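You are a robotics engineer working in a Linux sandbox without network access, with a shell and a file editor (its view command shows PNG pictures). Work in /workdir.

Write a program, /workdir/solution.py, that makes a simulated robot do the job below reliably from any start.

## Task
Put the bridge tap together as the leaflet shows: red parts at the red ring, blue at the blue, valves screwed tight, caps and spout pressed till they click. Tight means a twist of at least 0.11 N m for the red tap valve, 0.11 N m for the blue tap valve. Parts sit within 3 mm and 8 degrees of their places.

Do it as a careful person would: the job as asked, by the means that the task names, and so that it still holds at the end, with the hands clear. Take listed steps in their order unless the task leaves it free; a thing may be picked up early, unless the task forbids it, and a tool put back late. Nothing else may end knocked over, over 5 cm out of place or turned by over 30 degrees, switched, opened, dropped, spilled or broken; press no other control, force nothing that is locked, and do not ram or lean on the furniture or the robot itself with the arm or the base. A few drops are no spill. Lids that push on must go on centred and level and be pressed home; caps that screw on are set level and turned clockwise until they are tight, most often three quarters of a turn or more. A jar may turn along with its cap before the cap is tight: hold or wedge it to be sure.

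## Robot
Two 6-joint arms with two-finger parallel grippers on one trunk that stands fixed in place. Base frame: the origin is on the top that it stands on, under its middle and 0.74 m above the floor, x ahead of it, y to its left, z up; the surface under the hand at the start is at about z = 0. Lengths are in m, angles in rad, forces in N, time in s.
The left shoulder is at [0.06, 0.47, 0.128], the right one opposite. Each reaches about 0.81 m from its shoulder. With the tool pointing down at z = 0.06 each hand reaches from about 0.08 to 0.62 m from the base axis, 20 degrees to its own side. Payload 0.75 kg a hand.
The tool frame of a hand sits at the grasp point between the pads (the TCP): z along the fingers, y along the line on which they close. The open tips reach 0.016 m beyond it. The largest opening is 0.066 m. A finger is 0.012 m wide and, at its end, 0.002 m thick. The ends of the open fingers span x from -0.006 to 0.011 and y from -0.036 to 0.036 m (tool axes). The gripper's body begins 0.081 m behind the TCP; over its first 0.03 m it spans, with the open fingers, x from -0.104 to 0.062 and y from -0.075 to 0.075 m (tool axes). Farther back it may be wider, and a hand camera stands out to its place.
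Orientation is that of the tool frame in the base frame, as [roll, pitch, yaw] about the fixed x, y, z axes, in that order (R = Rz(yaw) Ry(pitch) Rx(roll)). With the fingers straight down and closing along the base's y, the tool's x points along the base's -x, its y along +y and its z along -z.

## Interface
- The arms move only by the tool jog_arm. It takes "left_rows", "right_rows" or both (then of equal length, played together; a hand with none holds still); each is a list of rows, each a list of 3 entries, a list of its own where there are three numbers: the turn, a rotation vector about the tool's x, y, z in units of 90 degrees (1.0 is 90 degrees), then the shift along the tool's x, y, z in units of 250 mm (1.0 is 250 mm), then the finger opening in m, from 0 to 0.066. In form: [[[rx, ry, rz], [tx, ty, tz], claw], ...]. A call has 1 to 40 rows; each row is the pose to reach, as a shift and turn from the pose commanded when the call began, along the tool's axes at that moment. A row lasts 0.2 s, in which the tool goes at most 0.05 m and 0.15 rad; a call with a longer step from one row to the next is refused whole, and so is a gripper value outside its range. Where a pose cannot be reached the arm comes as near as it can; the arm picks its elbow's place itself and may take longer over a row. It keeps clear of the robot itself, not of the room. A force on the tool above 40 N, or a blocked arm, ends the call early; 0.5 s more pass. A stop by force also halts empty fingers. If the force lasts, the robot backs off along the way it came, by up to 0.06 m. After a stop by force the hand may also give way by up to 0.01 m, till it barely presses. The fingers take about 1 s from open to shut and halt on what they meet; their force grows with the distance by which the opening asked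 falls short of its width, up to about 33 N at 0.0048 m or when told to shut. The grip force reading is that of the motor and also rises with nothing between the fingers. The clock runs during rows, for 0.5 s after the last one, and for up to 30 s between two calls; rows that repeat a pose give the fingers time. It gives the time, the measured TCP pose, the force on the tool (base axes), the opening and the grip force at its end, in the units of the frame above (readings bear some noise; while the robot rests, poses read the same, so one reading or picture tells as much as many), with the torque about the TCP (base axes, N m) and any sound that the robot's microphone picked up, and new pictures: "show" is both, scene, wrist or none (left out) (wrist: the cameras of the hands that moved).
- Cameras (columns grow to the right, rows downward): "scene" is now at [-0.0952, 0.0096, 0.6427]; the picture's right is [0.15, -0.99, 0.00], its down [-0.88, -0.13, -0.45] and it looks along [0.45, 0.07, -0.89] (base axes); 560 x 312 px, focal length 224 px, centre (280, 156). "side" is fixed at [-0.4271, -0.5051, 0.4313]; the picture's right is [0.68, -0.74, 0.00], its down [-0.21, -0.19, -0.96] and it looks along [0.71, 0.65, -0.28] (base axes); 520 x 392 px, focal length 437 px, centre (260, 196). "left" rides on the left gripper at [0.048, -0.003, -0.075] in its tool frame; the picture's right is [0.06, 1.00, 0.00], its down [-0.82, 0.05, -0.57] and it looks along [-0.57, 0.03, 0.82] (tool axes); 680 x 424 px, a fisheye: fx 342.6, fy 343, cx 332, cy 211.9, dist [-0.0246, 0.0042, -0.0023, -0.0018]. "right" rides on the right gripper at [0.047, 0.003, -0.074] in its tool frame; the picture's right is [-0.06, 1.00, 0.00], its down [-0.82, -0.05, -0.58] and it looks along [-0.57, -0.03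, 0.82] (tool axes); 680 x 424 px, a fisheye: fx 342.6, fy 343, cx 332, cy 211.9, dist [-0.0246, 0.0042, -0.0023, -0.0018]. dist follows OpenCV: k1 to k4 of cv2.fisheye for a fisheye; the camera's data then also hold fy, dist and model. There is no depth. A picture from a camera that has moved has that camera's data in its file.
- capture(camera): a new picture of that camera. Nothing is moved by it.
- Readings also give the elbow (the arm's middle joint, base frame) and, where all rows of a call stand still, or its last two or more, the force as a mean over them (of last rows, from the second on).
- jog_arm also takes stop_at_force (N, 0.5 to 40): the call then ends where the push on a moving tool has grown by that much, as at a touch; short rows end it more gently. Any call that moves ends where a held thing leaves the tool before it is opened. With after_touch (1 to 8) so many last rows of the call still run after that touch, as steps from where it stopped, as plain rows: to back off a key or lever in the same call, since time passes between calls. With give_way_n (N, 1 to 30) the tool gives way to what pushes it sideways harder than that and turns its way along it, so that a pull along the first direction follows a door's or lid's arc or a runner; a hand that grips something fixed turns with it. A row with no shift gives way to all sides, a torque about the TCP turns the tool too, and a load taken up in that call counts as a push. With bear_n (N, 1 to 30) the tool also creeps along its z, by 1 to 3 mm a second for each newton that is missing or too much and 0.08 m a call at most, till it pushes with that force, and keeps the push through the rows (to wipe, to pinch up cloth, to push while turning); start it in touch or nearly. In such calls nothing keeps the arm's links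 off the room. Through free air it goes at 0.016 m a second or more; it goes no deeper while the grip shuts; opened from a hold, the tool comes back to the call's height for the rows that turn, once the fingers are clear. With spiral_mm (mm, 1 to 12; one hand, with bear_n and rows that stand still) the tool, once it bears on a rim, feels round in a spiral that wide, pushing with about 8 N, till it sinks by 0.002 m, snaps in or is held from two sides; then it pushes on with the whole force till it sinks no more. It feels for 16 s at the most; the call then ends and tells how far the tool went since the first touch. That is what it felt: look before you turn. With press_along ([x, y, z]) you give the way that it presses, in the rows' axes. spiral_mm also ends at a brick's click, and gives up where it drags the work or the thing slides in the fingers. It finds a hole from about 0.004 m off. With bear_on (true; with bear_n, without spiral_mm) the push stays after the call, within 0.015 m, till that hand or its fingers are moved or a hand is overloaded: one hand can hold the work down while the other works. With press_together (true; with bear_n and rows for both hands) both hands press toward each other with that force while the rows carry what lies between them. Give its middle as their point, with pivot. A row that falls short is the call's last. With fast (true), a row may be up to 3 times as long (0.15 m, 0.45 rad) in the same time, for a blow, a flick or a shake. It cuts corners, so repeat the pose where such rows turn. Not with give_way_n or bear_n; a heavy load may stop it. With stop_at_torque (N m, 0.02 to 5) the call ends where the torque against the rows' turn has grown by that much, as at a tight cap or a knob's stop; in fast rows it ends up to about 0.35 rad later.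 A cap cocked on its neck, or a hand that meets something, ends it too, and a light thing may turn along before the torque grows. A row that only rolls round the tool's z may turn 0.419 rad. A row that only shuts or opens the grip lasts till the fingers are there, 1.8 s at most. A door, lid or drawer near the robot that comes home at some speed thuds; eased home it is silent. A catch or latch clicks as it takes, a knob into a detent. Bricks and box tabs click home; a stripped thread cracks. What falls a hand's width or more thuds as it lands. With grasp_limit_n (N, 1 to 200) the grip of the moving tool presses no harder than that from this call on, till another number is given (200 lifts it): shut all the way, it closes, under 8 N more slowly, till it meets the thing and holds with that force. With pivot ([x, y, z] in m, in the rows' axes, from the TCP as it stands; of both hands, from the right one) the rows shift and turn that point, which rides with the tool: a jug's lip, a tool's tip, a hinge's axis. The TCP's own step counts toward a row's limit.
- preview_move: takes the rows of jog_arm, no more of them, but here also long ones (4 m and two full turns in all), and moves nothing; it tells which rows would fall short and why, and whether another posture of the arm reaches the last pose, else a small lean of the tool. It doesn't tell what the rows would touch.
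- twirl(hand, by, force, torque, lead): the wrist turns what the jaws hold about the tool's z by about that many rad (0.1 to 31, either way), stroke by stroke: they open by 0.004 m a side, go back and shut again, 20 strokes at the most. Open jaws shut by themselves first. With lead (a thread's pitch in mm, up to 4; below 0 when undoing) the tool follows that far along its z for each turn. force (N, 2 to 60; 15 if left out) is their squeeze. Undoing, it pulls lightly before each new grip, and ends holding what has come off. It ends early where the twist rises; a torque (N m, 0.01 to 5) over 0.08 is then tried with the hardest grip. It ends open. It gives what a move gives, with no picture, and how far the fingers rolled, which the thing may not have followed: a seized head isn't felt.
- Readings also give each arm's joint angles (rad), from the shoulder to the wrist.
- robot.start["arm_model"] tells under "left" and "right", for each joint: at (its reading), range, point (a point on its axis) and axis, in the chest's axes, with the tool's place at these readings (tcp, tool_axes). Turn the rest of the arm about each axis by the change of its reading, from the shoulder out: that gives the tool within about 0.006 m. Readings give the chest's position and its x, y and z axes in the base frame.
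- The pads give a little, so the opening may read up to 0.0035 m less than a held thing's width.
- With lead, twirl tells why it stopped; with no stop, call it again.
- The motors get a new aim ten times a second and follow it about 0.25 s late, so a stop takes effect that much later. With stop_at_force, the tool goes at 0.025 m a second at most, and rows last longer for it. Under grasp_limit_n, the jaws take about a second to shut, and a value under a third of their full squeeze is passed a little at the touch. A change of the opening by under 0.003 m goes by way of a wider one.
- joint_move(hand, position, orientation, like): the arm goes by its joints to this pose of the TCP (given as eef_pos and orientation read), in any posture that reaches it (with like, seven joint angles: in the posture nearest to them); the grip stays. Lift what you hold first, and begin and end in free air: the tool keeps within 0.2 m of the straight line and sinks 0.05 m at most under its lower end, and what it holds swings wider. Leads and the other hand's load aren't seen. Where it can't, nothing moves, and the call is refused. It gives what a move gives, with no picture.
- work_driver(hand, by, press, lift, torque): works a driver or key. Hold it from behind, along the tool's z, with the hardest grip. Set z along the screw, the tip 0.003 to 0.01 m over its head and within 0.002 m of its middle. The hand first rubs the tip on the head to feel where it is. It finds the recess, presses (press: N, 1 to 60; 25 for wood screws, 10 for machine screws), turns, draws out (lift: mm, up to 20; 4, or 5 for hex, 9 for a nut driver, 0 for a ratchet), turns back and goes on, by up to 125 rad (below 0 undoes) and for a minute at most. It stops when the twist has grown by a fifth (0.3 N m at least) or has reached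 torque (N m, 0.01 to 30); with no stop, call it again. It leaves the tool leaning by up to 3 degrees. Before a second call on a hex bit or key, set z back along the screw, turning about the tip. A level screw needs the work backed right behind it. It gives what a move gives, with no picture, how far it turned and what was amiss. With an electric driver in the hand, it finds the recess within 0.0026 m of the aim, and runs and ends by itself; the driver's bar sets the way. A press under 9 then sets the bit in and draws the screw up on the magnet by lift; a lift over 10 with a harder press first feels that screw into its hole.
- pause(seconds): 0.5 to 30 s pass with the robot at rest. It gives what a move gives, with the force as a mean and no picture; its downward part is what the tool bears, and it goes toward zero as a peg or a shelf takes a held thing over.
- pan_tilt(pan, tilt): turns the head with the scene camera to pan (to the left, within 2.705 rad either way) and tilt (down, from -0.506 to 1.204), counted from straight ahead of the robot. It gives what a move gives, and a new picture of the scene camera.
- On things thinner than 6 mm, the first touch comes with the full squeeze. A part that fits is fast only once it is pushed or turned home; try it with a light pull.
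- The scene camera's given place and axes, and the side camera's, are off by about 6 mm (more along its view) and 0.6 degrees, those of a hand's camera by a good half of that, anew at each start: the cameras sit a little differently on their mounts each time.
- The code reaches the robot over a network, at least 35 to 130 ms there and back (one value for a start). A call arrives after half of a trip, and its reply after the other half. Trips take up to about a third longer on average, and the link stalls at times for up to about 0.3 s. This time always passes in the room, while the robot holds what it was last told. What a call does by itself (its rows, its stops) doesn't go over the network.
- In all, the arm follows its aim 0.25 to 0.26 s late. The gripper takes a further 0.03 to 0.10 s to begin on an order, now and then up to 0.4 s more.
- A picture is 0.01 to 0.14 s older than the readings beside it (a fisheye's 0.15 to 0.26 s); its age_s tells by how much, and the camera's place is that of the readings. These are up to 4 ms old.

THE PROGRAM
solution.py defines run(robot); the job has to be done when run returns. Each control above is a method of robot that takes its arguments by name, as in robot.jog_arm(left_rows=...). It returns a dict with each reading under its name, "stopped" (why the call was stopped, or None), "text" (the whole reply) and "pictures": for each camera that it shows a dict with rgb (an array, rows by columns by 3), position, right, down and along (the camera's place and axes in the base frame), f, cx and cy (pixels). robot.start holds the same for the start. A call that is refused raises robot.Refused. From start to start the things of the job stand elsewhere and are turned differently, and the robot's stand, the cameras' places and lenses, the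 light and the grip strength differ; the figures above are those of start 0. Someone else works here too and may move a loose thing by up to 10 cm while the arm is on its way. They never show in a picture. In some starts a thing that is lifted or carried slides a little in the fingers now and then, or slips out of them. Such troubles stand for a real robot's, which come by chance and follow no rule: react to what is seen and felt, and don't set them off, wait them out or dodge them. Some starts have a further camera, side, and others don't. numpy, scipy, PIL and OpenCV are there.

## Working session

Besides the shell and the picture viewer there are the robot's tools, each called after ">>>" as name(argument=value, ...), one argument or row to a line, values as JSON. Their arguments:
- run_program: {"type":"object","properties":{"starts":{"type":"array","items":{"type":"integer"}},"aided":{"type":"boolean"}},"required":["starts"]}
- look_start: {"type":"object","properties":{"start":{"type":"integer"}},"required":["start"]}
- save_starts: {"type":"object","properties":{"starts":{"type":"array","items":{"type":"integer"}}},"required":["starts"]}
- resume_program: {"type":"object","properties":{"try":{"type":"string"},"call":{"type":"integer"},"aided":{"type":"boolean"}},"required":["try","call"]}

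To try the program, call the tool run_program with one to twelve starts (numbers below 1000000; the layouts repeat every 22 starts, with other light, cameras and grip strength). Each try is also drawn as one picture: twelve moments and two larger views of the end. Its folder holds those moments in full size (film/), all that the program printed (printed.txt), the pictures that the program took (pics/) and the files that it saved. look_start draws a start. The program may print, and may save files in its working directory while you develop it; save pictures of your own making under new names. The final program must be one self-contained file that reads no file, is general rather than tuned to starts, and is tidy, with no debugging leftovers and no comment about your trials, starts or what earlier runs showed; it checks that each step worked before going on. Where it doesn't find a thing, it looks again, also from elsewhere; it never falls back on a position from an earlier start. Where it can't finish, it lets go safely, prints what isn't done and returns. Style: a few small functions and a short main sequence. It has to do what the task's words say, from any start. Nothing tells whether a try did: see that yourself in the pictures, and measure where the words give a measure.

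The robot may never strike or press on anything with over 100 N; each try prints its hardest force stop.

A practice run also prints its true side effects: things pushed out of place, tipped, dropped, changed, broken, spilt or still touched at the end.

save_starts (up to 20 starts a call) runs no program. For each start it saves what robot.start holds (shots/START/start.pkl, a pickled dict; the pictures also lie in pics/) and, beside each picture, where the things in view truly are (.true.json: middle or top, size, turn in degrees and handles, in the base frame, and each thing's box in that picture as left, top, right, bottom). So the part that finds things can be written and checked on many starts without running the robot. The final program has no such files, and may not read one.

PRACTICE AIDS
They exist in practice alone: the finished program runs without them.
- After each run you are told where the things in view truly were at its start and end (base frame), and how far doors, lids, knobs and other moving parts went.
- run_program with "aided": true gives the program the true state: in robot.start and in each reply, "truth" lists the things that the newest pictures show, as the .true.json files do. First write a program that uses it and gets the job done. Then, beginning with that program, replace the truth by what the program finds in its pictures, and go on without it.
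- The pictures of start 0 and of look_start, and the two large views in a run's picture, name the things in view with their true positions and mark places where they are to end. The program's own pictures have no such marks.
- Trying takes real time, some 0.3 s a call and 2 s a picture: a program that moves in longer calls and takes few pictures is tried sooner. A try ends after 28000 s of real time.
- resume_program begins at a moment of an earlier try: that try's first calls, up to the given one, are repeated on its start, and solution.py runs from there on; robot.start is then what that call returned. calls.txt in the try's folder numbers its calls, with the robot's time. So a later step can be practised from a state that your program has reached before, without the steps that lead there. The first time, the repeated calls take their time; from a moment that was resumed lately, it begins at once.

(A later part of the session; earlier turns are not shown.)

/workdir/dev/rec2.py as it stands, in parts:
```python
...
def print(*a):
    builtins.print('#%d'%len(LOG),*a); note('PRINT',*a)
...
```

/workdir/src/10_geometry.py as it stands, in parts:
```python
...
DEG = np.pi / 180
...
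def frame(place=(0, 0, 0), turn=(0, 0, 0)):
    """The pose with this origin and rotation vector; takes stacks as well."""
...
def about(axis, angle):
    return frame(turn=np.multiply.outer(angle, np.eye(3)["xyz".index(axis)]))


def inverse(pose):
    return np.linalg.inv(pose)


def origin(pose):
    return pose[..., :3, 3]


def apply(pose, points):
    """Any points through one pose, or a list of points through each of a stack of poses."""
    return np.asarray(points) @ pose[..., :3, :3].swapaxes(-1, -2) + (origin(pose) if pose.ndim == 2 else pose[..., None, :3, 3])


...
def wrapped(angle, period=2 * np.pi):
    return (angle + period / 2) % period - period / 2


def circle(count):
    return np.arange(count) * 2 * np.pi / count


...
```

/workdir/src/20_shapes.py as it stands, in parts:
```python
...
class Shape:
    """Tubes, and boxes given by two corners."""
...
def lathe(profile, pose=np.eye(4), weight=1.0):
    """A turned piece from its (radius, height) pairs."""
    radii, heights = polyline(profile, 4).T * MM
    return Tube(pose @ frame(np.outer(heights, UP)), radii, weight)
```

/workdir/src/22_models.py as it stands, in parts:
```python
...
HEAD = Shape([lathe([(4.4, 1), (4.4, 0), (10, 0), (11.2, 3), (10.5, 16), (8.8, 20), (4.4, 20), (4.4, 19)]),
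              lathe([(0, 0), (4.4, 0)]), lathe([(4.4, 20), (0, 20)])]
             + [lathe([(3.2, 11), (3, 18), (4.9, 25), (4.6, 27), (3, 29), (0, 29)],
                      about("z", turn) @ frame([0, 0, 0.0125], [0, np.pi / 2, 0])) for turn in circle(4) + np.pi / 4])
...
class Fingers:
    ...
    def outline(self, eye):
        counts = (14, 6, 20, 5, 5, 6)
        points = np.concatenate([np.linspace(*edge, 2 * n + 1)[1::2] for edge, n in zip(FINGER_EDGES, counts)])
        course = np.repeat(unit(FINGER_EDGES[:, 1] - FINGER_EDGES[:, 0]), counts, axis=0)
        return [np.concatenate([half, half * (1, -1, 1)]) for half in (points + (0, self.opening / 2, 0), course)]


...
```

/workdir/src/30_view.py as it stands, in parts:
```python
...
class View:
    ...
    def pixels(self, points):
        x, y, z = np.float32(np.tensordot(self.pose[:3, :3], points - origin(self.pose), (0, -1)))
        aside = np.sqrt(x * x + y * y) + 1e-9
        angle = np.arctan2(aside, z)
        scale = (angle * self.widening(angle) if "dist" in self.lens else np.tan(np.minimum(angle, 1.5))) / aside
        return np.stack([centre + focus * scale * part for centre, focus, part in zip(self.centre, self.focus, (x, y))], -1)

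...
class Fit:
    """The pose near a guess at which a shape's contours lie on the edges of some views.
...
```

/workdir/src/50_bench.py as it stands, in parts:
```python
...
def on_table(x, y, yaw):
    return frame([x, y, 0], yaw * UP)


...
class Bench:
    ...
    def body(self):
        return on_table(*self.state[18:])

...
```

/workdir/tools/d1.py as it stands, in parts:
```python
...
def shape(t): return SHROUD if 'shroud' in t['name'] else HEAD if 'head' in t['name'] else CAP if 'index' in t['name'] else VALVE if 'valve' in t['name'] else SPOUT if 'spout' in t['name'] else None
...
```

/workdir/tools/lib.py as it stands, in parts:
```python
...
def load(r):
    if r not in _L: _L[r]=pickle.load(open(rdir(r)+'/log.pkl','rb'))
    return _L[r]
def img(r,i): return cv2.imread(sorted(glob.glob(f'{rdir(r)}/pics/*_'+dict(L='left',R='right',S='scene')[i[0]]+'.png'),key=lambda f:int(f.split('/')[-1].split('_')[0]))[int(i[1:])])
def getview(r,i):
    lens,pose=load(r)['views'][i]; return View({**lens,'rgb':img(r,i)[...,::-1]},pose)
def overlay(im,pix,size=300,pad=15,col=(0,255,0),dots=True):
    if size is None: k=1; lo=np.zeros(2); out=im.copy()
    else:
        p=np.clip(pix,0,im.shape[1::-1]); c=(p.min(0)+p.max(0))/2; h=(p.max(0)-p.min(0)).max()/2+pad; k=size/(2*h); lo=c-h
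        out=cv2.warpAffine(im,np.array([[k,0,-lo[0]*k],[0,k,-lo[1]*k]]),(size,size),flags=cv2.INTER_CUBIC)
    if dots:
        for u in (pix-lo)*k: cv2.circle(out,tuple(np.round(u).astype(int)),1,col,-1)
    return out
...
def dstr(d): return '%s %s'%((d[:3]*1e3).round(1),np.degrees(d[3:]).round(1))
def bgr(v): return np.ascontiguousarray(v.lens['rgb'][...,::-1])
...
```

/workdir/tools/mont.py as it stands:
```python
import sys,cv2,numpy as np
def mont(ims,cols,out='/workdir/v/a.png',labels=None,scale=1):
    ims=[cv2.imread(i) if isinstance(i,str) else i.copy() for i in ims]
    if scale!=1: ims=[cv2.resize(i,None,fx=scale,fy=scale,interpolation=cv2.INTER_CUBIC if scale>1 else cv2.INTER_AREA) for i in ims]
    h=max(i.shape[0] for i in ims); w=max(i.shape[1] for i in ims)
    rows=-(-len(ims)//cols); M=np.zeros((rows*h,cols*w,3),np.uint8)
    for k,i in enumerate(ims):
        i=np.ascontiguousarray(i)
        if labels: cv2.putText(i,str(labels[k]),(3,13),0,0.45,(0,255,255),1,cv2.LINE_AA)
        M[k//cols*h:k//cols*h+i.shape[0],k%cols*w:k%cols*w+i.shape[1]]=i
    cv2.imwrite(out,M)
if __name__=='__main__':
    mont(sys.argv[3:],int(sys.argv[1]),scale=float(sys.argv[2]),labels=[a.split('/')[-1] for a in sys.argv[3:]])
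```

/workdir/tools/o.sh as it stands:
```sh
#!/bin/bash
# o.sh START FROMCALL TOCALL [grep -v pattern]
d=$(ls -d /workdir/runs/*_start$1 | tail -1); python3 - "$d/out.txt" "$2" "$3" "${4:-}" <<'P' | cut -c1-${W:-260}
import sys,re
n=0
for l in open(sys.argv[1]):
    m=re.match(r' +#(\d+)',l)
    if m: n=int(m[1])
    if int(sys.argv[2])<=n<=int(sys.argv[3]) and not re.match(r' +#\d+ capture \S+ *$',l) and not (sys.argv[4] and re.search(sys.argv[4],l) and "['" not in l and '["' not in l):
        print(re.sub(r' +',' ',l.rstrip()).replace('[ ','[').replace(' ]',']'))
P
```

```bash
cd /workdir/tools; for s in 44 45 47 64; do d=../runs/023_start$s; echo == $s; awk '/== install middle spout/{c++} c==1' $d/out.txt | grep -v "^  #.*capture" | grep -E "fit |pick|PLAN| r 1 " | head -11 | sed -E 's/ +/ /g; s/\[ /[/g' | cut -c1-200; done; grep -E "fit measure_stand" ../runs/023_*/out.txt | sed -E 's/ +/ /g' | cut -c19-210
```

```text
== 44
 PLAN cost 2.4 right False cpu 3
== pick right spout [384.7 -284.4 14.7] lean 0.5@175 yaw -85.7 grasp z80 az-150 tilt30
 fit pick SPOUT R20 q0.46 [382.3 -278.1 14.4] lean 1.2@165 yaw -86.6 chg [-6.5 -2. -0.2] [0.6 -0.3 -0.9] TRUE d[2.3 11.1 -0.7] yaw -87.0 tilt 0 z 0.014
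 #398 t943 r 1 [381.9 -280. 92.2] lag [-0.4 0. -2.2] F [3.4 0.3 3.9] Tz 0.18 w17.2 
 fit look_at_load SPOUT R21 q0.44 [385.1 -278.2 58.3] lean 2.8@156 yaw -86.3 chg [-1.1 -0.5 -1.6] [0.1 1.5 -0.2] TRUE d[2.1 11. 0.8] yaw -86.0 tilt 1 z 0.055
 fit look_at_load SPOUT R21 q0.41 [385.8 -279.4 54.7] lean 8.2@127 yaw -87.1 chg [-3.9 -1.6 5. ] [-0.6 7.3 0.8] TRUE d[-0.7 18.4 -5.5] yaw -86.0 tilt 1 z 0.055
 fit look_at_load SPOUT R22 q0.46 [162.5 34.1 130. ] lean 0.9@138 yaw -85.6 chg [0. -0.1 0. ] [0.1 0.3 -0.1] TRUE d[-0.6 9.8 0.3] yaw -86.0 tilt 2 z 0.128
 fit look_at_load SPOUT R22 q0.50 [165.9 26.9 126.1] lean 5.1@109 yaw -86.5 chg [4.9 -0.7 2.1] [-0.8 4.3 1.4] TRUE d[1.2 9.8 -4.6] yaw -86.0 tilt 2 z 0.128
 fit see_body tap R22 q0.49 [149.7 58.4 0.6] lean 0.1@64 yaw -86.3 chg [-1.6 1. 0.6] [-0. -0.1 -0.1] 
 fit see_body tap R22 q0.65 [149.7 58.3 0.6] lean 0.1@66 yaw -86.3 chg [0.1 -0. -0. ] [0. 0. -0.] 
 fit look_at_load SPOUT R23 q0.33 [166.5 30.4 129.6] lean 4.3@131 yaw -85.4 chg [1.3 -0.4 1.1] [0.3 3.8 -0.5] TRUE d[2.1 6.9 2.8] yaw -86.0 tilt 10 z 0.118
== 45
 PLAN cost 1.4 right False cpu 6
== pick right spout [383.6 -385. 10. ] lean 0.5@82 yaw -101.7 grasp z96 az-90 tilt20
 fit pick SPOUT R28 q0.44 [377.6 -382.6 9.9] lean 0.3@-127 yaw -102.0 chg [-1.2 -6.4 -0.1] [0.1 0.8 -0.2] TRUE d[-6.8 0. -4.3] yaw -102.0 tilt 0 z 0.014
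 #388 t881 r 1 [378.1 -383.1 105.7] lag [-0.5 0.2 -0. ] F [0.3 0.1 5.1] Tz 0.04 w17.2 
 fit look_at_load SPOUT R29 q0.35 [390.7 -384.6 50. ] lean 9.5@170 yaw -102.8 chg [0.3 -0.1 3.2] [0.3 9.5 0.6] TRUE d[-4.9 1.6 7.9] yaw -100.0 tilt 1 z 0.032
 fit look_at_load SPOUT R29 q0.33 [389.6 -385.2 44.7] lean 11.6@166 yaw -98.3 chg [-1.4 -0.2 10.2] [-2.4 11.5 -3.3] TRUE d[-9.2 -1.6 0.2] yaw -100.0 tilt 1 z 0.032
 fit look_at_load SPOUT R30 q0.28 [286.9 -69.4 109.1] lean 0.5@122 yaw -170.7 chg [-0.8 0. 0.4] [0.3 -0.1 0. ] TRUE d[-1.1 4.7 17.6] yaw -168.0 tilt 2 z 0.089
 fit look_at_load SPOUT R30 q0.35 [289.2 -77.9 101. ] lean 9.6@104 yaw -171.9 chg [-1. -0. 11.4] [1.4 9. 0.8] TRUE d[-0.7 9.4 -0.1] yaw -168.0 tilt 2 z 0.089
 fit see_body tap R30 q0.36 [279.6 -45.8 0.9] lean 0.1@5 yaw -170.9 chg [0.9 0.8 0.9] [-0. -0.1 -0.4] 
 fit see_body tap R30 q0.05 [279.4 -45.9 0.9] lean 0.1@5 yaw -170.9 chg [0.2 0. -0. ] [0. -0. -0.] 
 fit look_at_load SPOUT R31 q0.29 [284.9 -86.3 105.9] lean 2.1@43 yaw -171.8 chg [-0. 0.5 0.5] [-0.2 0.5 2. ] TRUE d[-3.5 21.6 24.6] yaw -168.0 tilt 21 z 0.061
== 47
 PLAN cost 3.5 right False cpu 5
== pick right spout [349. -258.5 13.7] lean 0.9@111 yaw -83.1 grasp z79 az15 tilt40
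 fit pick SPOUT R22 q0.35 [351.1 -263.2 13.2] lean 0.9@116 yaw -82.9 chg [4.9 1.5 -0.6] [0.1 0. 0.1] TRUE d[5.6 -6.6 -1.2] yaw -84.0 tilt 0 z 0.014
 #385 t898 r 1 [348. -258.1 90.6] lag [-0.9 0.2 -1.3] F [1.2 2.9 6.1] Tz -0.17 w16.6 
 fit look_at_load SPOUT R23 q0.38 [348.8 -261.8 55.4] lean 1.1@-50 yaw -82.9 chg [-1.7 -0.5 -1.6] [0.2 2.2 -0.6] TRUE d[5. -7.7 2.9] yaw -85.0 tilt 0 z 0.053
 fit look_at_load SPOUT R23 q0.33 [347.7 -257. 54.6] lean 9.0@-68 yaw -83.1 chg [-4.1 -0. 3. ] [-0.1 10.1 -0.4] TRUE d[8.1 -14.5 2.6] yaw -85.0 tilt 0 z 0.053
 fit look_at_load SPOUT R24 q0.32 [249.1 47.1 109.1] lean 0.1@-48 yaw -1.7 chg [-2.1 -1.3 0. ] [-0. -0.4 -0.2] TRUE d[14.8 3.7 2.9] yaw -2.0 tilt 4 z 0.105
 fit look_at_load SPOUT R24 q0.31 [247.8 45. 107.3] lean 6.0@31 yaw -0.7 chg [-4.2 -0.8 5. ] [0.7 5.2 -2.2] TRUE d[22.4 6.5 3.6] yaw -2.0 tilt 4 z 0.105
 fit see_body tap R24 q0.30 [274.4 52.4 -0.1] lean 0.1@-9 yaw -1.4 chg [1.8 -0.5 -0.1] [0. 0.1 0.3] 
 fit see_body tap R24 q0.14 [274.5 52.6 -0.1] lean 0.1@-10 yaw -1.4 chg [0.1 0.2 0.1] [0. 0. -0.] 
 fit look_at_load SPOUT R25 q0.28 [247.4 46. 108.5] lean 1.4@53 yaw -1.4 chg [0.3 0.2 0.4] [0.4 0.5 -0.7] TRUE d[-3.5 1.5 -3.6] yaw 6.0 tilt 42 z 0.122
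== 64
 PLAN cost 1.3 right False cpu 6
== pick right spout [355.8 -340.3 13.2] lean 0.4@171 yaw -92.2 grasp z97 az-90 tilt10
 fit pick SPOUT R29 q0.53 [351.7 -339.2 9.9] lean 0.7@-152 yaw -93.7 chg [-0.9 -4.2 -3.2] [0.2 0.4 -1.5] TRUE d[-6.4 0.6 -4.7] yaw -92.0 tilt 0 z 0.014
 #417 t965 r 1 [351.2 -340.5 104. ] lag [1. -0.8 -2.4] F [-1.9 -1.2 2.5] Tz -0.01 w17.3 
 fit look_at_load SPOUT R30 q0.46 [352. -339.5 51.5] lean 2.1@-160 yaw -92.8 chg [-0.4 0.1 -0.3] [0.2 1.4 -0.9] TRUE d[-8.2 -1. -5.5] yaw -93.0 tilt 1 z 0.055
 fit look_at_load SPOUT R30 q0.37 [358.7 -340.7 55.3] lean 14.6@174 yaw -98.2 chg [-12. -1.3 0.7] [0.3 14. 4.5] TRUE d[-18.3 6. -16. ] yaw -93.0 tilt 1 z 0.055
 fit look_at_load SPOUT R31 q0.43 [226.1 -14.4 111.7] lean 0.9@-104 yaw 173.6 chg [-0.6 -0. 0. ] [0.1 -0.6 0.9] TRUE d[-3.4 4.2 -0.6] yaw 174.0 tilt 0 z 0.113
 fit look_at_load SPOUT R31 q0.35 [225.7 -14.3 111.3] lean 0.3@-15 yaw 172.7 chg [-1.7 -0.2 0.7] [-0.1 0.2 1.9] TRUE d[-2.2 5.4 -1.8] yaw 174.0 tilt 0 z 0.113
 fit see_body tap R31 q0.44 [222.9 -36.1 1.2] lean 0.2@81 yaw 173.4 chg [1.2 2.2 1.2] [0.2 -0. -1.2] 
 fit see_body tap R31 q0.54 [223.1 -35.9 1.2] lean 0.2@81 yaw 173.4 chg [-0.2 -0.2 -0. ] [-0. 0. 0.] 
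 fit look_at_load SPOUT R32 q0.43 [225.5 -26.1 107.1] lean 5.8@83 yaw 173.2 chg [0.2 -0.4 1.1] [-0.1 5.6 1.2] TRUE d[-3.1 3.4 0.2] yaw 174.0 tilt 10 z 0.091
4/out.txt: fit measure_stand SPOUT R6 R7 q0.47 [ 384.7 -284.4 14.7] lean 0.5@175 yaw -85.7 chg [0.1 0. 0.3] [ 0.2 -0.2 0.5] TRUE d[5.8 3.6 0.1] yaw -87.0 tilt 0 z 0.014
5/out.txt: fit measure_stand SPOUT R6 R7 q0.42 [ 383.6 -385. 10. ] lean 0.5@82 yaw -101.7 chg [-0.1 -0. -0.2] [-0. -0.1 -0. ] TRUE d[-0.5 -1.5 -4.1] yaw -102.0 tilt 0 z 0.014
7/out.txt: fit measure_stand SPOUT R6 R7 q0.37 [ 349. -258.5 13.7] lean 0.9@111 yaw -83.1 chg [ 0.8 -0.2 0.3] [ 0.2 -0.3 0.5] TRUE d[ 3.6 -1.8 -0.6] yaw -84.0 tilt 0 z 0.014
7/out.txt: fit measure_stand SPOUT L52 L53 q0.18 [189.7 56.3 4.7] lean 0.8@-3 yaw 93.5 chg [-0.3 -0.6 0.2] [0.2 0. 1.3] TRUE d[ 27.1 275.5 70.9] yaw -105.0 tilt 92 z 0.003
7/out.txt: fit measure_stand SPOUT L54 L55 q0.22 [186.7 50.2 -8. ] lean 1.4@78 yaw 93.0 chg [ 0.2 0.3 -0.8] [ 0.1 0.2 -0.3] TRUE d[ 23.4 271.3 58.5] yaw -105.0 tilt 92 z 0.003
7/out.txt: fit measure_stand SPOUT R38 R39 q0.11 [ 147. -197.7 13.1] lean 1.0@137 yaw 96.5 chg [-0. 0.9 0.1] [-0.1 -0.2 0.3] TRUE d[-18.3 25.6 80.6] yaw -105.0 tilt 92 z 0.003
4/out.txt: fit measure_stand SPOUT R6 R7 q0.41 [ 355.8 -340.3 13.2] lean 0.4@171 yaw -92.2 chg [-0.2 -0.2 -0.1] [ 0. -0.2 0.3] TRUE d[-2. -1.2 -1.3] yaw -92.0 tilt 0 z 0.014
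```

```bash
cd /workdir/tools; cat > fits.py <<'E'
from lib import *
# fits.py SCALE START:ID[:label] ...  draws the logged fits on whole pictures
sc=float(sys.argv[1]); ims=[]; C=[(0,255,0),(0,0,255),(255,255,0),(255,0,255),(0,255,255)]
for a in sys.argv[2:]:
    r,i,*w=a.split(':'); im=cv2.resize(img(r,i),None,fx=sc,fy=sc,interpolation=cv2.INTER_CUBIC); F=[f for f in load(r)['fits'] if i in f['ids'] and (not w or w[0] in f['label'])]
    best={}
    for f in F:
        if f['label'] not in best or f['q']>best[f['label']]['q']: best[f['label']]=f
    for f,c in zip(best.values(),C):
        for u in (f['pix'][f['ids'].index(i)]+.5)*sc-.5: cv2.circle(im,tuple(np.round(u).astype(int)),0 if sc<1 else 1,c,-1)
    ims.append(im)
mont(ims,min(len(ims),max(int(1540/ims[0].shape[1]),1)),labels=sys.argv[2:])
E
python3 fits.py .75 44:R20 44:R21 44:R22 47:R22 47:R23 47:R24 45:R28 45:R29 45:R30 64:R29 64:R30 64:R31
```

```text
(no output)
```

View /workdir/v/a.png

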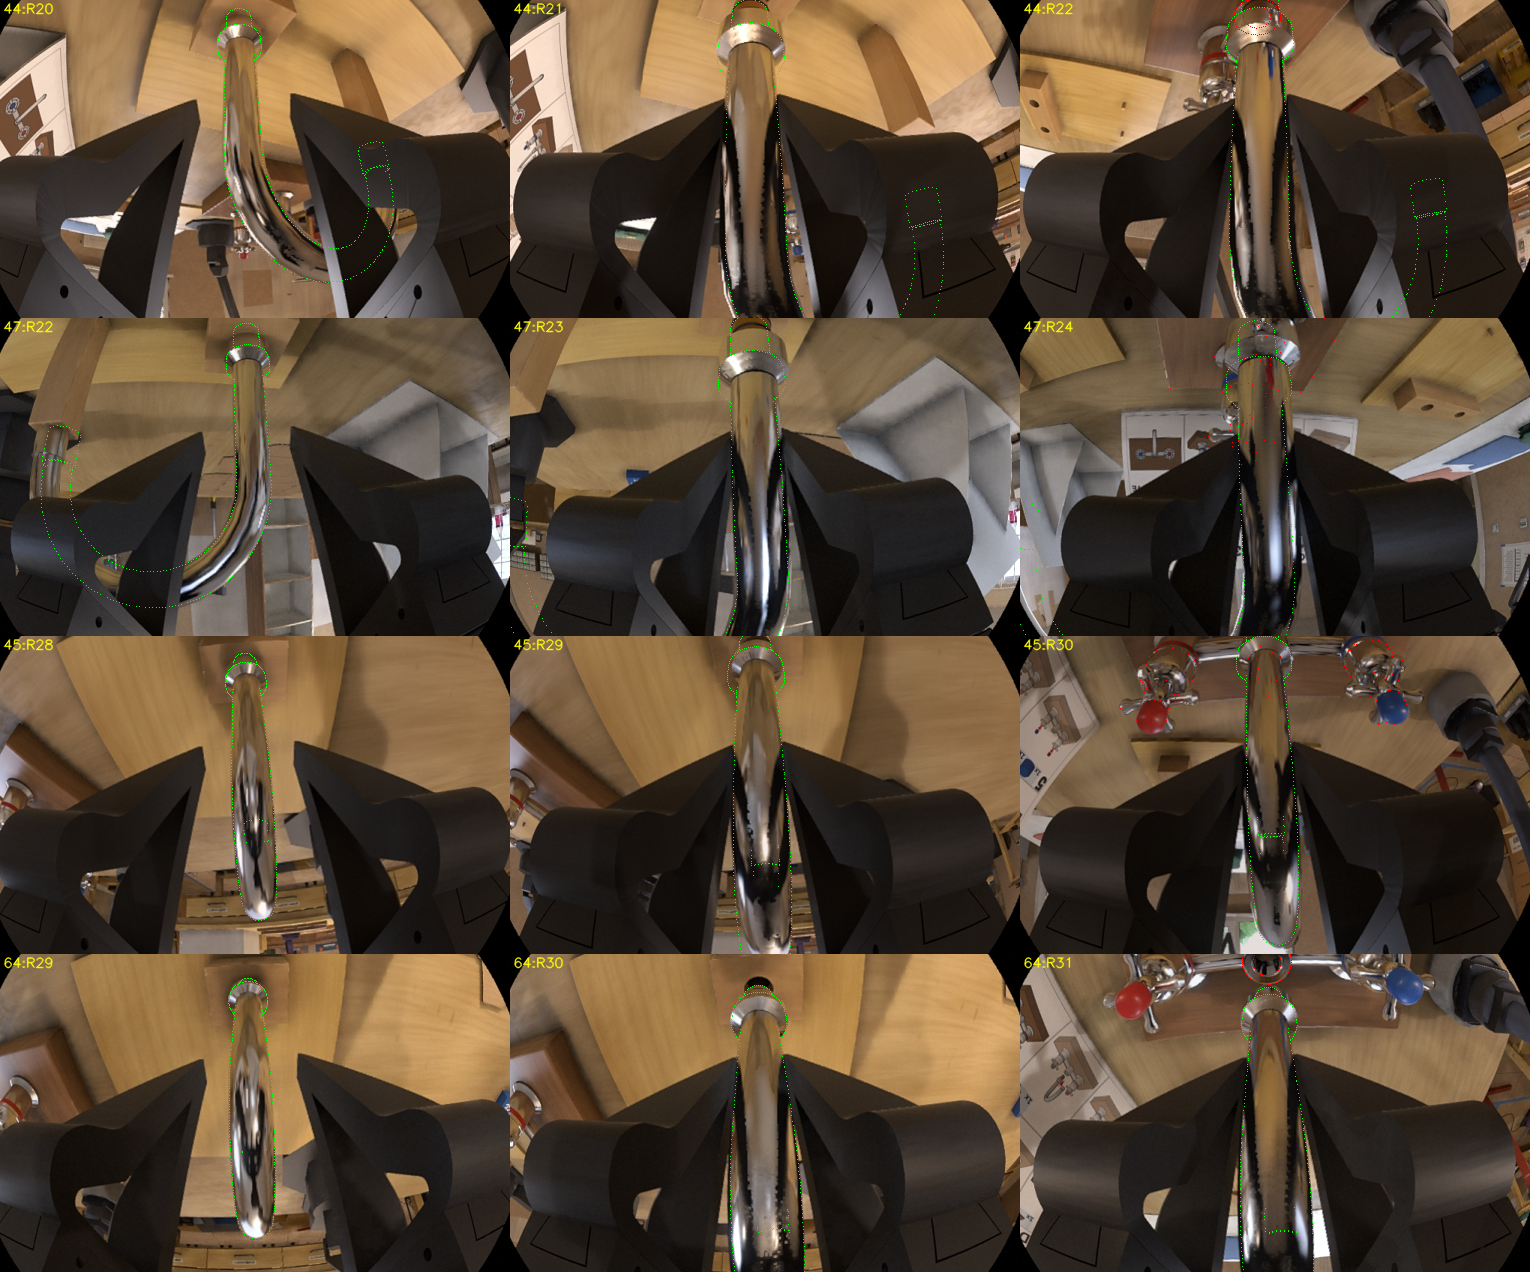

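```bash
cd /workdir/tools; cat > t1.py <<'E'
from lib import *
import re
# history of true head yaws on the tap, and pecks for each thread_on
for d in sorted(glob.glob(f'/workdir/runs/{sys.argv[1]}*')):
    L=load(d)['log']; last={}; out=[]; body=None
    for i,(n,k,o) in enumerate(L):
        for t in o.get('truth') or []:
            if 'body' in t['name']: body=t
        for t in o.get('truth') or []:
            if 'head' in t['name'] and abs(t['centre'][2]-.122)<.003 and body:
                side=int(np.sign(apply(inverse(on_table(*body['centre'][:2],body['yaw']*DEG)),t['centre'])[0])); y=round(wrapped(t['yaw']-body['yaw'],90))
                if abs(last.get(side,99)-y)>1: last[side]=y; out.append('#%d %s%+d'%(i,'rb'[side>0],y))
    txt=open(d+'/out.txt').read(); S=[]
    for m in re.finditer(r'== install (\w+) (\w+)|== thread_on \n(.*?)(?=\n== )',txt,re.S):
        if m[1]: S.append(m[1][0]+m[2][:3])
        else: c=re.findall(r'#(\d+)',m[3]); S.append('%s+%d'%(c[0],len(c)) if c else '-')
    print(d[-3:],*out,'\n   ',*S)
E
python3 t1.py 023
```

```text
t44 #308 b+0 #337 r+0 #524 b+2 #527 b+6 #530 b+8 
    bval 79+16 rval 154+16 bshr 223+18 rshr 252+18 bcro bcro 296+17 rcro 324+17 bcap 353+12 rcap 377+12 mspo 401+90
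t45 #293 b+0 #328 r-1 #718 r+18 
    bval 75+16 rval 150+16 bshr 221+18 rshr 250+19 bcro 280+18 rcro 309+24 bcap 345+12 rcap 368+12 mspo 391+325
t47 #289 b+0 #317 r+1 #388 r+6 #433 r+9 #435 r+7 #436 r+4 #437 r+1 #446 r-1 #451 r-6 #456 r-8 #457 r-16 #458 r-22 #460 r-24 #461 r-28 #462 r-34 #463 r-39 #464 r-41 #466 r-43 #469 r+37 #485 r+33 #487 r+24 
    bval 75+16 rval 148+16 bshr 221+17 rshr 249+17 bcro 277+17 rcro 305+17 bcap 335+12 rcap 359+18 mspo 388+102 mspo mspo mspo mspo
t64 #288 b+0 #336 r+1 
    bval 75+16 rval 150+16 bshr 221+17 rshr 249+17 bcro 277+16 rcro - rcro 323+18 bcap 353+12 rcap 376+33 mspo 420+298
```

```bash
cd /workdir/tools; ./o.sh 45 384 402 'fit'; echo; ./o.sh 64 417 447 fit; echo; ./o.sh 44 272 284 xx;  ./o.sh 64 296 306 xx
```

```text
 #384 t876 r 13 [401.4 -387.5 151.] lag [-0.4 0. -1.8] F [-4.6 -0.7 0.] Tz -0.05 w34.8
 #386 t878 r 5 [387.2 -386.6 130.4] lag [0.3 -1.5 1.2] F [12.5 1.9 0.8] Tz 0.09 w34.8
 #387 t880 r 6 [378.5 -382.9 107.] lag [-0. 0.3 1.3] F [0.9 -0.4 5.1] Tz 0.06 w34.8
 #388 t881 r 1 [378.1 -383.1 105.7] lag [-0.5 0.2 -0.] F [0.3 0.1 5.1] Tz 0.04 w17.2
 #389 t883 r 10 [379.4 -382.6 147.] lag [0.8 0.7 -0.7] F [3.1 -0.2 -7.] Tz -0.02 w17.2
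== thread_on
 #391 t889 r 18 [288. -73.4 206.6] lag [2.5 -1.4 -2.6] F [-2.5 -4. -2.] Tz 0.22 w17.2
 #393 t891 r 5 [282.4 -60. 212.8] lag [-0.1 -1.7 -2.8] F [8.3 9.5 1.] Tz 0.19 w17.2
 #394 t893 r 5 [282.1 -56.5 211.3] lag [-0.4 1.8 2.8] F [4. 6. 9.9] Tz 0.13 w17.2
 #395 t894 r 5 [281.7 -56.2 211.2] lag [-0.8 2.1 7.6] F [1.5 2.2 13.8] Tz 0.17 w17.2
 #396 t896 r 5 [283.1 -60.3 212.2] lag [0.7 -1.9 -2.4] F [0.2 0.4 -7.5] Tz -0.16 w17.2
 #397 t898 r 5 [282.7 -61.8 205.4] lag [-0. -3.2 -3.1] F [0.8 0. 3.1] Tz 0.23 w17.2
 #398 t899 r 5 [283.9 -60.3 199.4] lag [1.2 -1.7 -4.2] F [-0.1 -1.7 2.1] Tz 0.14 w17.2
 #399 t900 r 4 [284.2 -60.2 197.7] lag [1.5 -1.6 -2.8] F [1.2 0.6 3.3] Tz 0.23 w17.2
 #400 t902 r 5 [284.6 -60.1 194.9] lag [1.8 -1.5 -2.6] F [1.3 -1.7 3.4] Tz 0.18 w17.2
 #401 t904 r 5 [284.2 -60.2 190.7] lag [1.5 -1.6 -3.8] F [1.5 0.8 2.4] Tz 0.21 w17.2
 #402 t905 r 4 [284.3 -59.8 187.8] lag [1.6 -1.2 -3.7] F [1.9 1.7 3.1] Tz 0.23 w17.2

 #417 t965 r 1 [351.2 -340.5 104.] lag [1. -0.8 -2.4] F [-1.9 -1.2 2.5] Tz -0.01 w17.3
 #418 t967 r 10 [351.2 -340. 145.4] lag [0.9 -0.3 -3.1] F [1. 0. -8.4] Tz 0.02 w17.3
== thread_on
 #420 t974 r 22 [226.6 -17.9 205.3] lag [0.6 1.1 0.4] F [-1.4 -4.5 -0.2] Tz 0.07 w17.3
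 #422 t976 r 4 [222.5 -37.1 201.5] lag [-0.5 -0.1 -2.6] F [6.2 16.6 1.8] Tz 0.07 w17.3
 #423 t978 r 5 [223.1 -37.9 194.2] lag [0.1 -1. -2.9] F [7.2 14.9 2.5] Tz 0.0 w17.3
 #424 t979 r 5 [223. -37.4 194.1] lag [-0. -0.5 2.] F [2.5 7. 0.6] Tz 0.0 w17.3
 #425 t981 r 4 [223. -37.4 191.3] lag [-0. -0.5 2.2] F [3.2 6.9 3.6] Tz -0.01 w17.3
 #426 t982 r 4 [223.2 -37.4 188.] lag [0.2 -0.5 1.9] F [2.7 5.1 3.8] Tz 0.02 w17.3
 #427 t984 r 5 [223.3 -36.7 185.5] lag [0.2 0.2 2.4] F [-2.5 -4.7 -0.6] Tz 0.01 w17.3
 #428 t985 r 5 [223.8 -35.3 185.1] lag [0.7 1.6 5.1] F [2.4 7.6 11.8] Tz 0.03 w17.3
 #429 t987 r 6 [223.3 -37.3 201.1] lag [0.3 -0.3 -2.] F [0.8 2.5 -8.6] Tz 0.07 w17.3
 #430 t989 r 5 [223.4 -38. 197.5] lag [0.9 -0.6 0.4] F [6.1 12.8 -0.4] Tz 0.04 w17.3
 #431 t990 r 5 [223.1 -38. 193.6] lag [0.6 -0.6 1.5] F [4.8 9. 0.5] Tz -0.01 w17.3
 #432 t992 r 4 [223.2 -37.8 190.1] lag [0.7 -0.4 1.] F [4.7 8.7 2.8] Tz 0.03 w17.3
 #433 t993 r 4 [222.1 -37.2 188.2] lag [-0.4 0.2 2.1] F [1.9 4.2 2.4] Tz 0.03 w17.3
 #434 t995 r 5 [222.3 -36.4 185.5] lag [-0.2 1. 2.4] F [-0.2 -1. 0.5] Tz -0.04 w17.3
 #435 t996 r 4 [222.4 -35. 185.1] lag [-0.1 2.4 5.1] F [2.9 7.7 11.3] Tz 0.03 w17.3
 #436 t998 r 6 [222. -36.7 204.6] lag [-0.5 0.7 1.5] F [-0.3 0.3 -8.4] Tz 0.01 w17.3
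 #437 t999 r 5 [222.3 -37.8 196.2] lag [-0.3 0. -0.8] F [6.7 14.9 3.2] Tz 0.0 w17.3
 #438 t1001 r 5 [221.9 -38.6 194.6] lag [-0.7 -0.8 2.6] F [2.8 6.5 0.3] Tz 0.02 w17.3
 #439 t1002 r 5 [222.2 -38.1 191.6] lag [-0.4 -0.3 2.6] F [1.1 7.2 3.2] Tz 0.01 w17.3
 #440 t1004 r 4 [222.1 -39.2 187.] lag [-0.5 -1.4 1.] F [-2.2 -5.1 -4.2] Tz -0.03 w17.3
 #441 t1005 r 5 [222.4 -37.8 185.3] lag [-0.2 -0. 2.3] F [1.9 4.5 6.] Tz 0.05 w17.3
 #442 t1007 r 4 [222.5 -36.2 184.9] lag [-0.2 1.6 4.9] F [2. 6.2 10.3] Tz 0.03 w17.3
 #443 t1008 r 6 [222.9 -37.2 205.9] lag [0.3 0.6 2.8] F [-1.3 -3.3 -7.5] Tz 0.0 w17.3
 #444 t1010 r 4 [226.7 -19.6 201.5] lag [1. -0.2 -3.4] F [-5.1 -14. -7.5] Tz 0.0 w17.3
 #446 t1012 r 4 [223.2 -38.8 201.6] lag [0.3 -1.1 -3.5] F [6.2 15.3 2.8] Tz 0.02 w17.3
 #447 t1014 r 5 [222.7 -40.1 194.4] lag [-0.4 -1. -3.7] F [6.3 16.6 2.4] Tz -0.01 w17.3

 #272 t683 l 18 [191. 130.6 200.2] lag [0. -0. 0.4] F [-4.6 8.1 -2.9] Tz 0.08 w65.8
 fit confirm tap L39 q0.39 [148.1 55.7 -0.] lean 0.7@77 yaw -86.2 chg [-0.9 -1.4 -0.8] [-0.2 -0.6 0.]
 fit confirm tap L40 q0.50 [150.2 56.4 1.1] lean 0.3@118 yaw -86.3 chg [-0.6 0.9 0.7] [0.1 -0.3 -0.2]
 fit confirm SHROUD L39 L40 q0.48 [-74.7 -0.3 87.5] lean 0.3@-96 yaw -0.1 chg [0.3 -0.3 1.3] [0.3 -0. -0.1] TRUE d[-224.6 20.5 1.5] yaw 70.0 tilt 0 z 0.086
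== install blue cross head
 PLAN cost 2.2 left False cpu 0
 PLAN cost 2.7 left False cpu 0
== pick left cross head [397.1 169.5 0.5] lean 0.0@-66 yaw 14.6 grasp z24 az-90 tilt10
 #274 t689 l 18 [393.2 177.7 73.6] lag [-1.8 0.3 0.3] F [1.2 -1.5 4.6] Tz -0.05 w44.8
 fit pick HEAD L41 q0.43 [397.4 170.1 1.9] lean 0.1@120 yaw 14.3 chg [0.5 0.5 1.4] [-0.1 -0. -0.2] TRUE d[2.4 5.1 1.9] yaw -121.0 tilt 0 z 0.0
 #276 t691 l 5 [395.8 175.6 50.4] lag [-0.6 1.7 0.3] F [1.1 -0.8 4.6] Tz -0.13 w44.8
 #277 t692 l 6 [397. 170.2 24.9] lag [-0.5 0.6 -0.6] F [0.4 1. 4.3] Tz -0.06 w44.8
 #278 t694 l 1 [397.3 169.9 24.7] lag [-0.2 0.3 -0.8] F [1.7 -1.5 6.6] Tz -0.08 w23.9
 #279 t696 l 9 [398.7 167.8 68.5] lag [1.1 -1.8 1.1] F [4.3 -3.7 2.8] Tz -0.04 w0.0 ['stopped in row 9 (left hand): the held thing left the tool; the commanded pose is now the measured one']
PRINT Trouble: the cross head has left the fingers.
== recover
 #280 t698 l 1 [402.1 165.2 79.1] lag [3.4 -2.7 10.5] F [9.2 -5.9 -1.5] Tz -0.05 w16.0
 #281 t700 l 8 [399.6 173. 136.2] lag [1. -1.7 8.2] F [1.2 -1.8 -6.4] Tz 0.08 w16.0
== survey
 #282 t700 joint l 0 [400.2 173.5 136.2] lag [0.5 0.5 0.] F [3.1 -2.6 -0.1] Tz -0.03 w16.0
 #283 t704 l 14 [317.4 468.6 302.6] lag [0.2 0.6 0.3] F [8.4 -0.2 4.1] Tz 0.03 w16.0
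 #284 pan_tilt S2
== examine
 fit confirm tap L39 q0.53 [225. -34.2 0.2] lean 0.1@102 yaw 173.6 chg [-0.7 -0.1 0.1] [0.1 -0. -1.3]
 fit confirm tap L40 q0.53 [223.2 -34.3 -0.1] lean 0.2@-81 yaw 174.0 chg [1.6 -0.2 -0.] [-0.2 0.1 -0.9]
 fit confirm HEAD L39 L40 q0.43 [75.3 0.2 114.3] lean 1.0@130 yaw 45.4 chg [0.3 -0.1 2.1] [-1. 0.1 0.4] TRUE d[-77.8 30.3 2.3] yaw -96.0 tilt 0 z 0.112
== install red cross head
 PLAN cost 7.2 left False cpu 0
== pick left cross head [83.5 329.5 3.] lean 0.0@-42 yaw 72.6 grasp z21 az-180 tilt20
 #297 t733 l 13 [75.5 308.9 71.5] lag [-1.1 1.4 0.4] F [0.5 -8. -0.7] Tz 0.06 w45.0
 fit pick HEAD L41 q0.40 [86. 336.3 2.3] lean 0.1@-154 yaw 72.6 chg [7.3 -0.4 -0.7] [-0.1 -0.1 0.] TRUE d[-1. 5.3 2.3] yaw 119.0 tilt 0 z 0.0
 #299 t734 l 5 [80.9 323.5 47.4] lag [-0.7 1.1 0.5] F [-1.1 -0.1 5.6] Tz 0.08 w45.0
 #300 t736 l 6 [83.9 330.9 23.6] lag [-0.4 0.3 0.2] F [-0.3 -0.7 5.4] Tz 0.08 w45.0
 #301 t737 l 1 [84.3 331.7 22.8] lag [0.1 1.1 -0.6] F [-0.8 -3.9 0.4] Tz 0.04 w27.2
 #302 t740 l 10 [84.9 329.4 64.4] lag [0.7 -1.2 -1.] F [0.8 0.5 -6.] Tz -0.04 w27.2
 fit look_at_load HEAD L42 q0.36 [86.8 332.3 44.4] lean 1.1@-160 yaw 74.2 chg [-0.2 0.1 -0.9] [0.1 1.1 -1.6] TRUE d[-1.4 4.2 1.4] yaw 119.0 tilt 1 z 0.042
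 fit look_at_load HEAD L42 q0.36 [87.1 332.7 44.3] lean 2.9@-141 yaw 74.6 chg [-0.2 0.2 -0.6] [-0.5 2.8 -2.2] TRUE d[-1.3 4.4 1.3] yaw 119.0 tilt 1 z 0.042
== thread_on
PRINT Trouble: the cross head can't be put on as it is held.
== recover
== set_down
 #304 t749 l 24 [245.8 398.5 55.9] lag [1.6 0.6 1.1] F [-3.9 1.8 0.3] Tz -0.01 w27.0
 #305 t752 l 11 [244.6 399.5 33.5] lag [0.4 1.6 0.7] F [2.6 -0.2 4.6] Tz -0.05 w27.0
 #306 t754 l 5 [244.2 399.2 29.4] lag [-0. 1.3 -0.4] F [0.8 0. 4.3] Tz -0.09 w27.0
```

```bash
cd /workdir/tools; cat > m1.py <<'E'
from lib import *
ims=[]
arms=lambda z:[lathe([(3.2, 11), (3, 18), (4.9, 25), (4.6, 27), (3, 29), (0, 29)],about("z", turn) @ frame([0, 0, z], [0, np.pi / 2, 0])) for turn in circle(4) + np.pi / 4]
for s in (44,45,47,64):
    for f in load(s)['fits']:
        if f['label']=='confirm HEAD':
            V=[getview(s,i) for i in f['ids']]
            for v,c in zip(V,f['cams']): v.pose=c
            o=[]
            for sh in (Shape(HEAD.tubes[:3]),Shape(HEAD.tubes[3:])):
                F=Fit(V,sh,f['guess'],(1,1,3,.3,.3,2)); o.append('%s q%.2f'%(dstr(F.change[:6]*F.spread),F.quality))
            print(s,*o)
            if len(ims)<10:
              for v in V[:1]:
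                p=v.pixels(apply(f['guess'],HEAD.outline(origin(inverse(f['guess'])@v.pose))[0])); ims.append(overlay(bgr(v),p,380))
mont(ims,4)
E
python3 m1.py
```

```text
44 [ 0.4 -0.3  2.8] [ 0.  0. -0.] q0.43 [ 0.2 -0.2  2.2] [-0.   0.   1.2] q0.49
44 [-0.   0.   2.9] [-0. -0.  0.] q0.44 [-0.5  0.2  3.1] [-0.  -0.   1.3] q0.44
45 [0.3 0.2 1.2] [-0.  0.  0.] q0.44 [0.6 0.5 0.9] [-0.  0.  0.] q0.52
45 [0.4 0.  1.9] [-0.  0. -0.] q0.44 [0.4 0.  1.3] [-0. -0. -0.] q0.41
47 [-0.1  0.   0.2] [-0. -0.  0.] q0.42 [-0.  -0.5  0.8] [ 0.   0.  -0.5] q0.46
47 [ 0.  -0.3  2.7] [ 0. -0. -0.] q0.44 [-0.2 -0.4  2.9] [0.  0.  0.7] q0.47
64 [0.3 0.3 2.4] [-0. -0.  0.] q0.43 [ 0.4 -0.1  2.1] [-0.   0.   0.4] q0.46
64 [0.4 0.5 2.9] [-0.  0.  0.] q0.39 [0.3 0.7 2.5] [-0.   0.   1.3] q0.47
```

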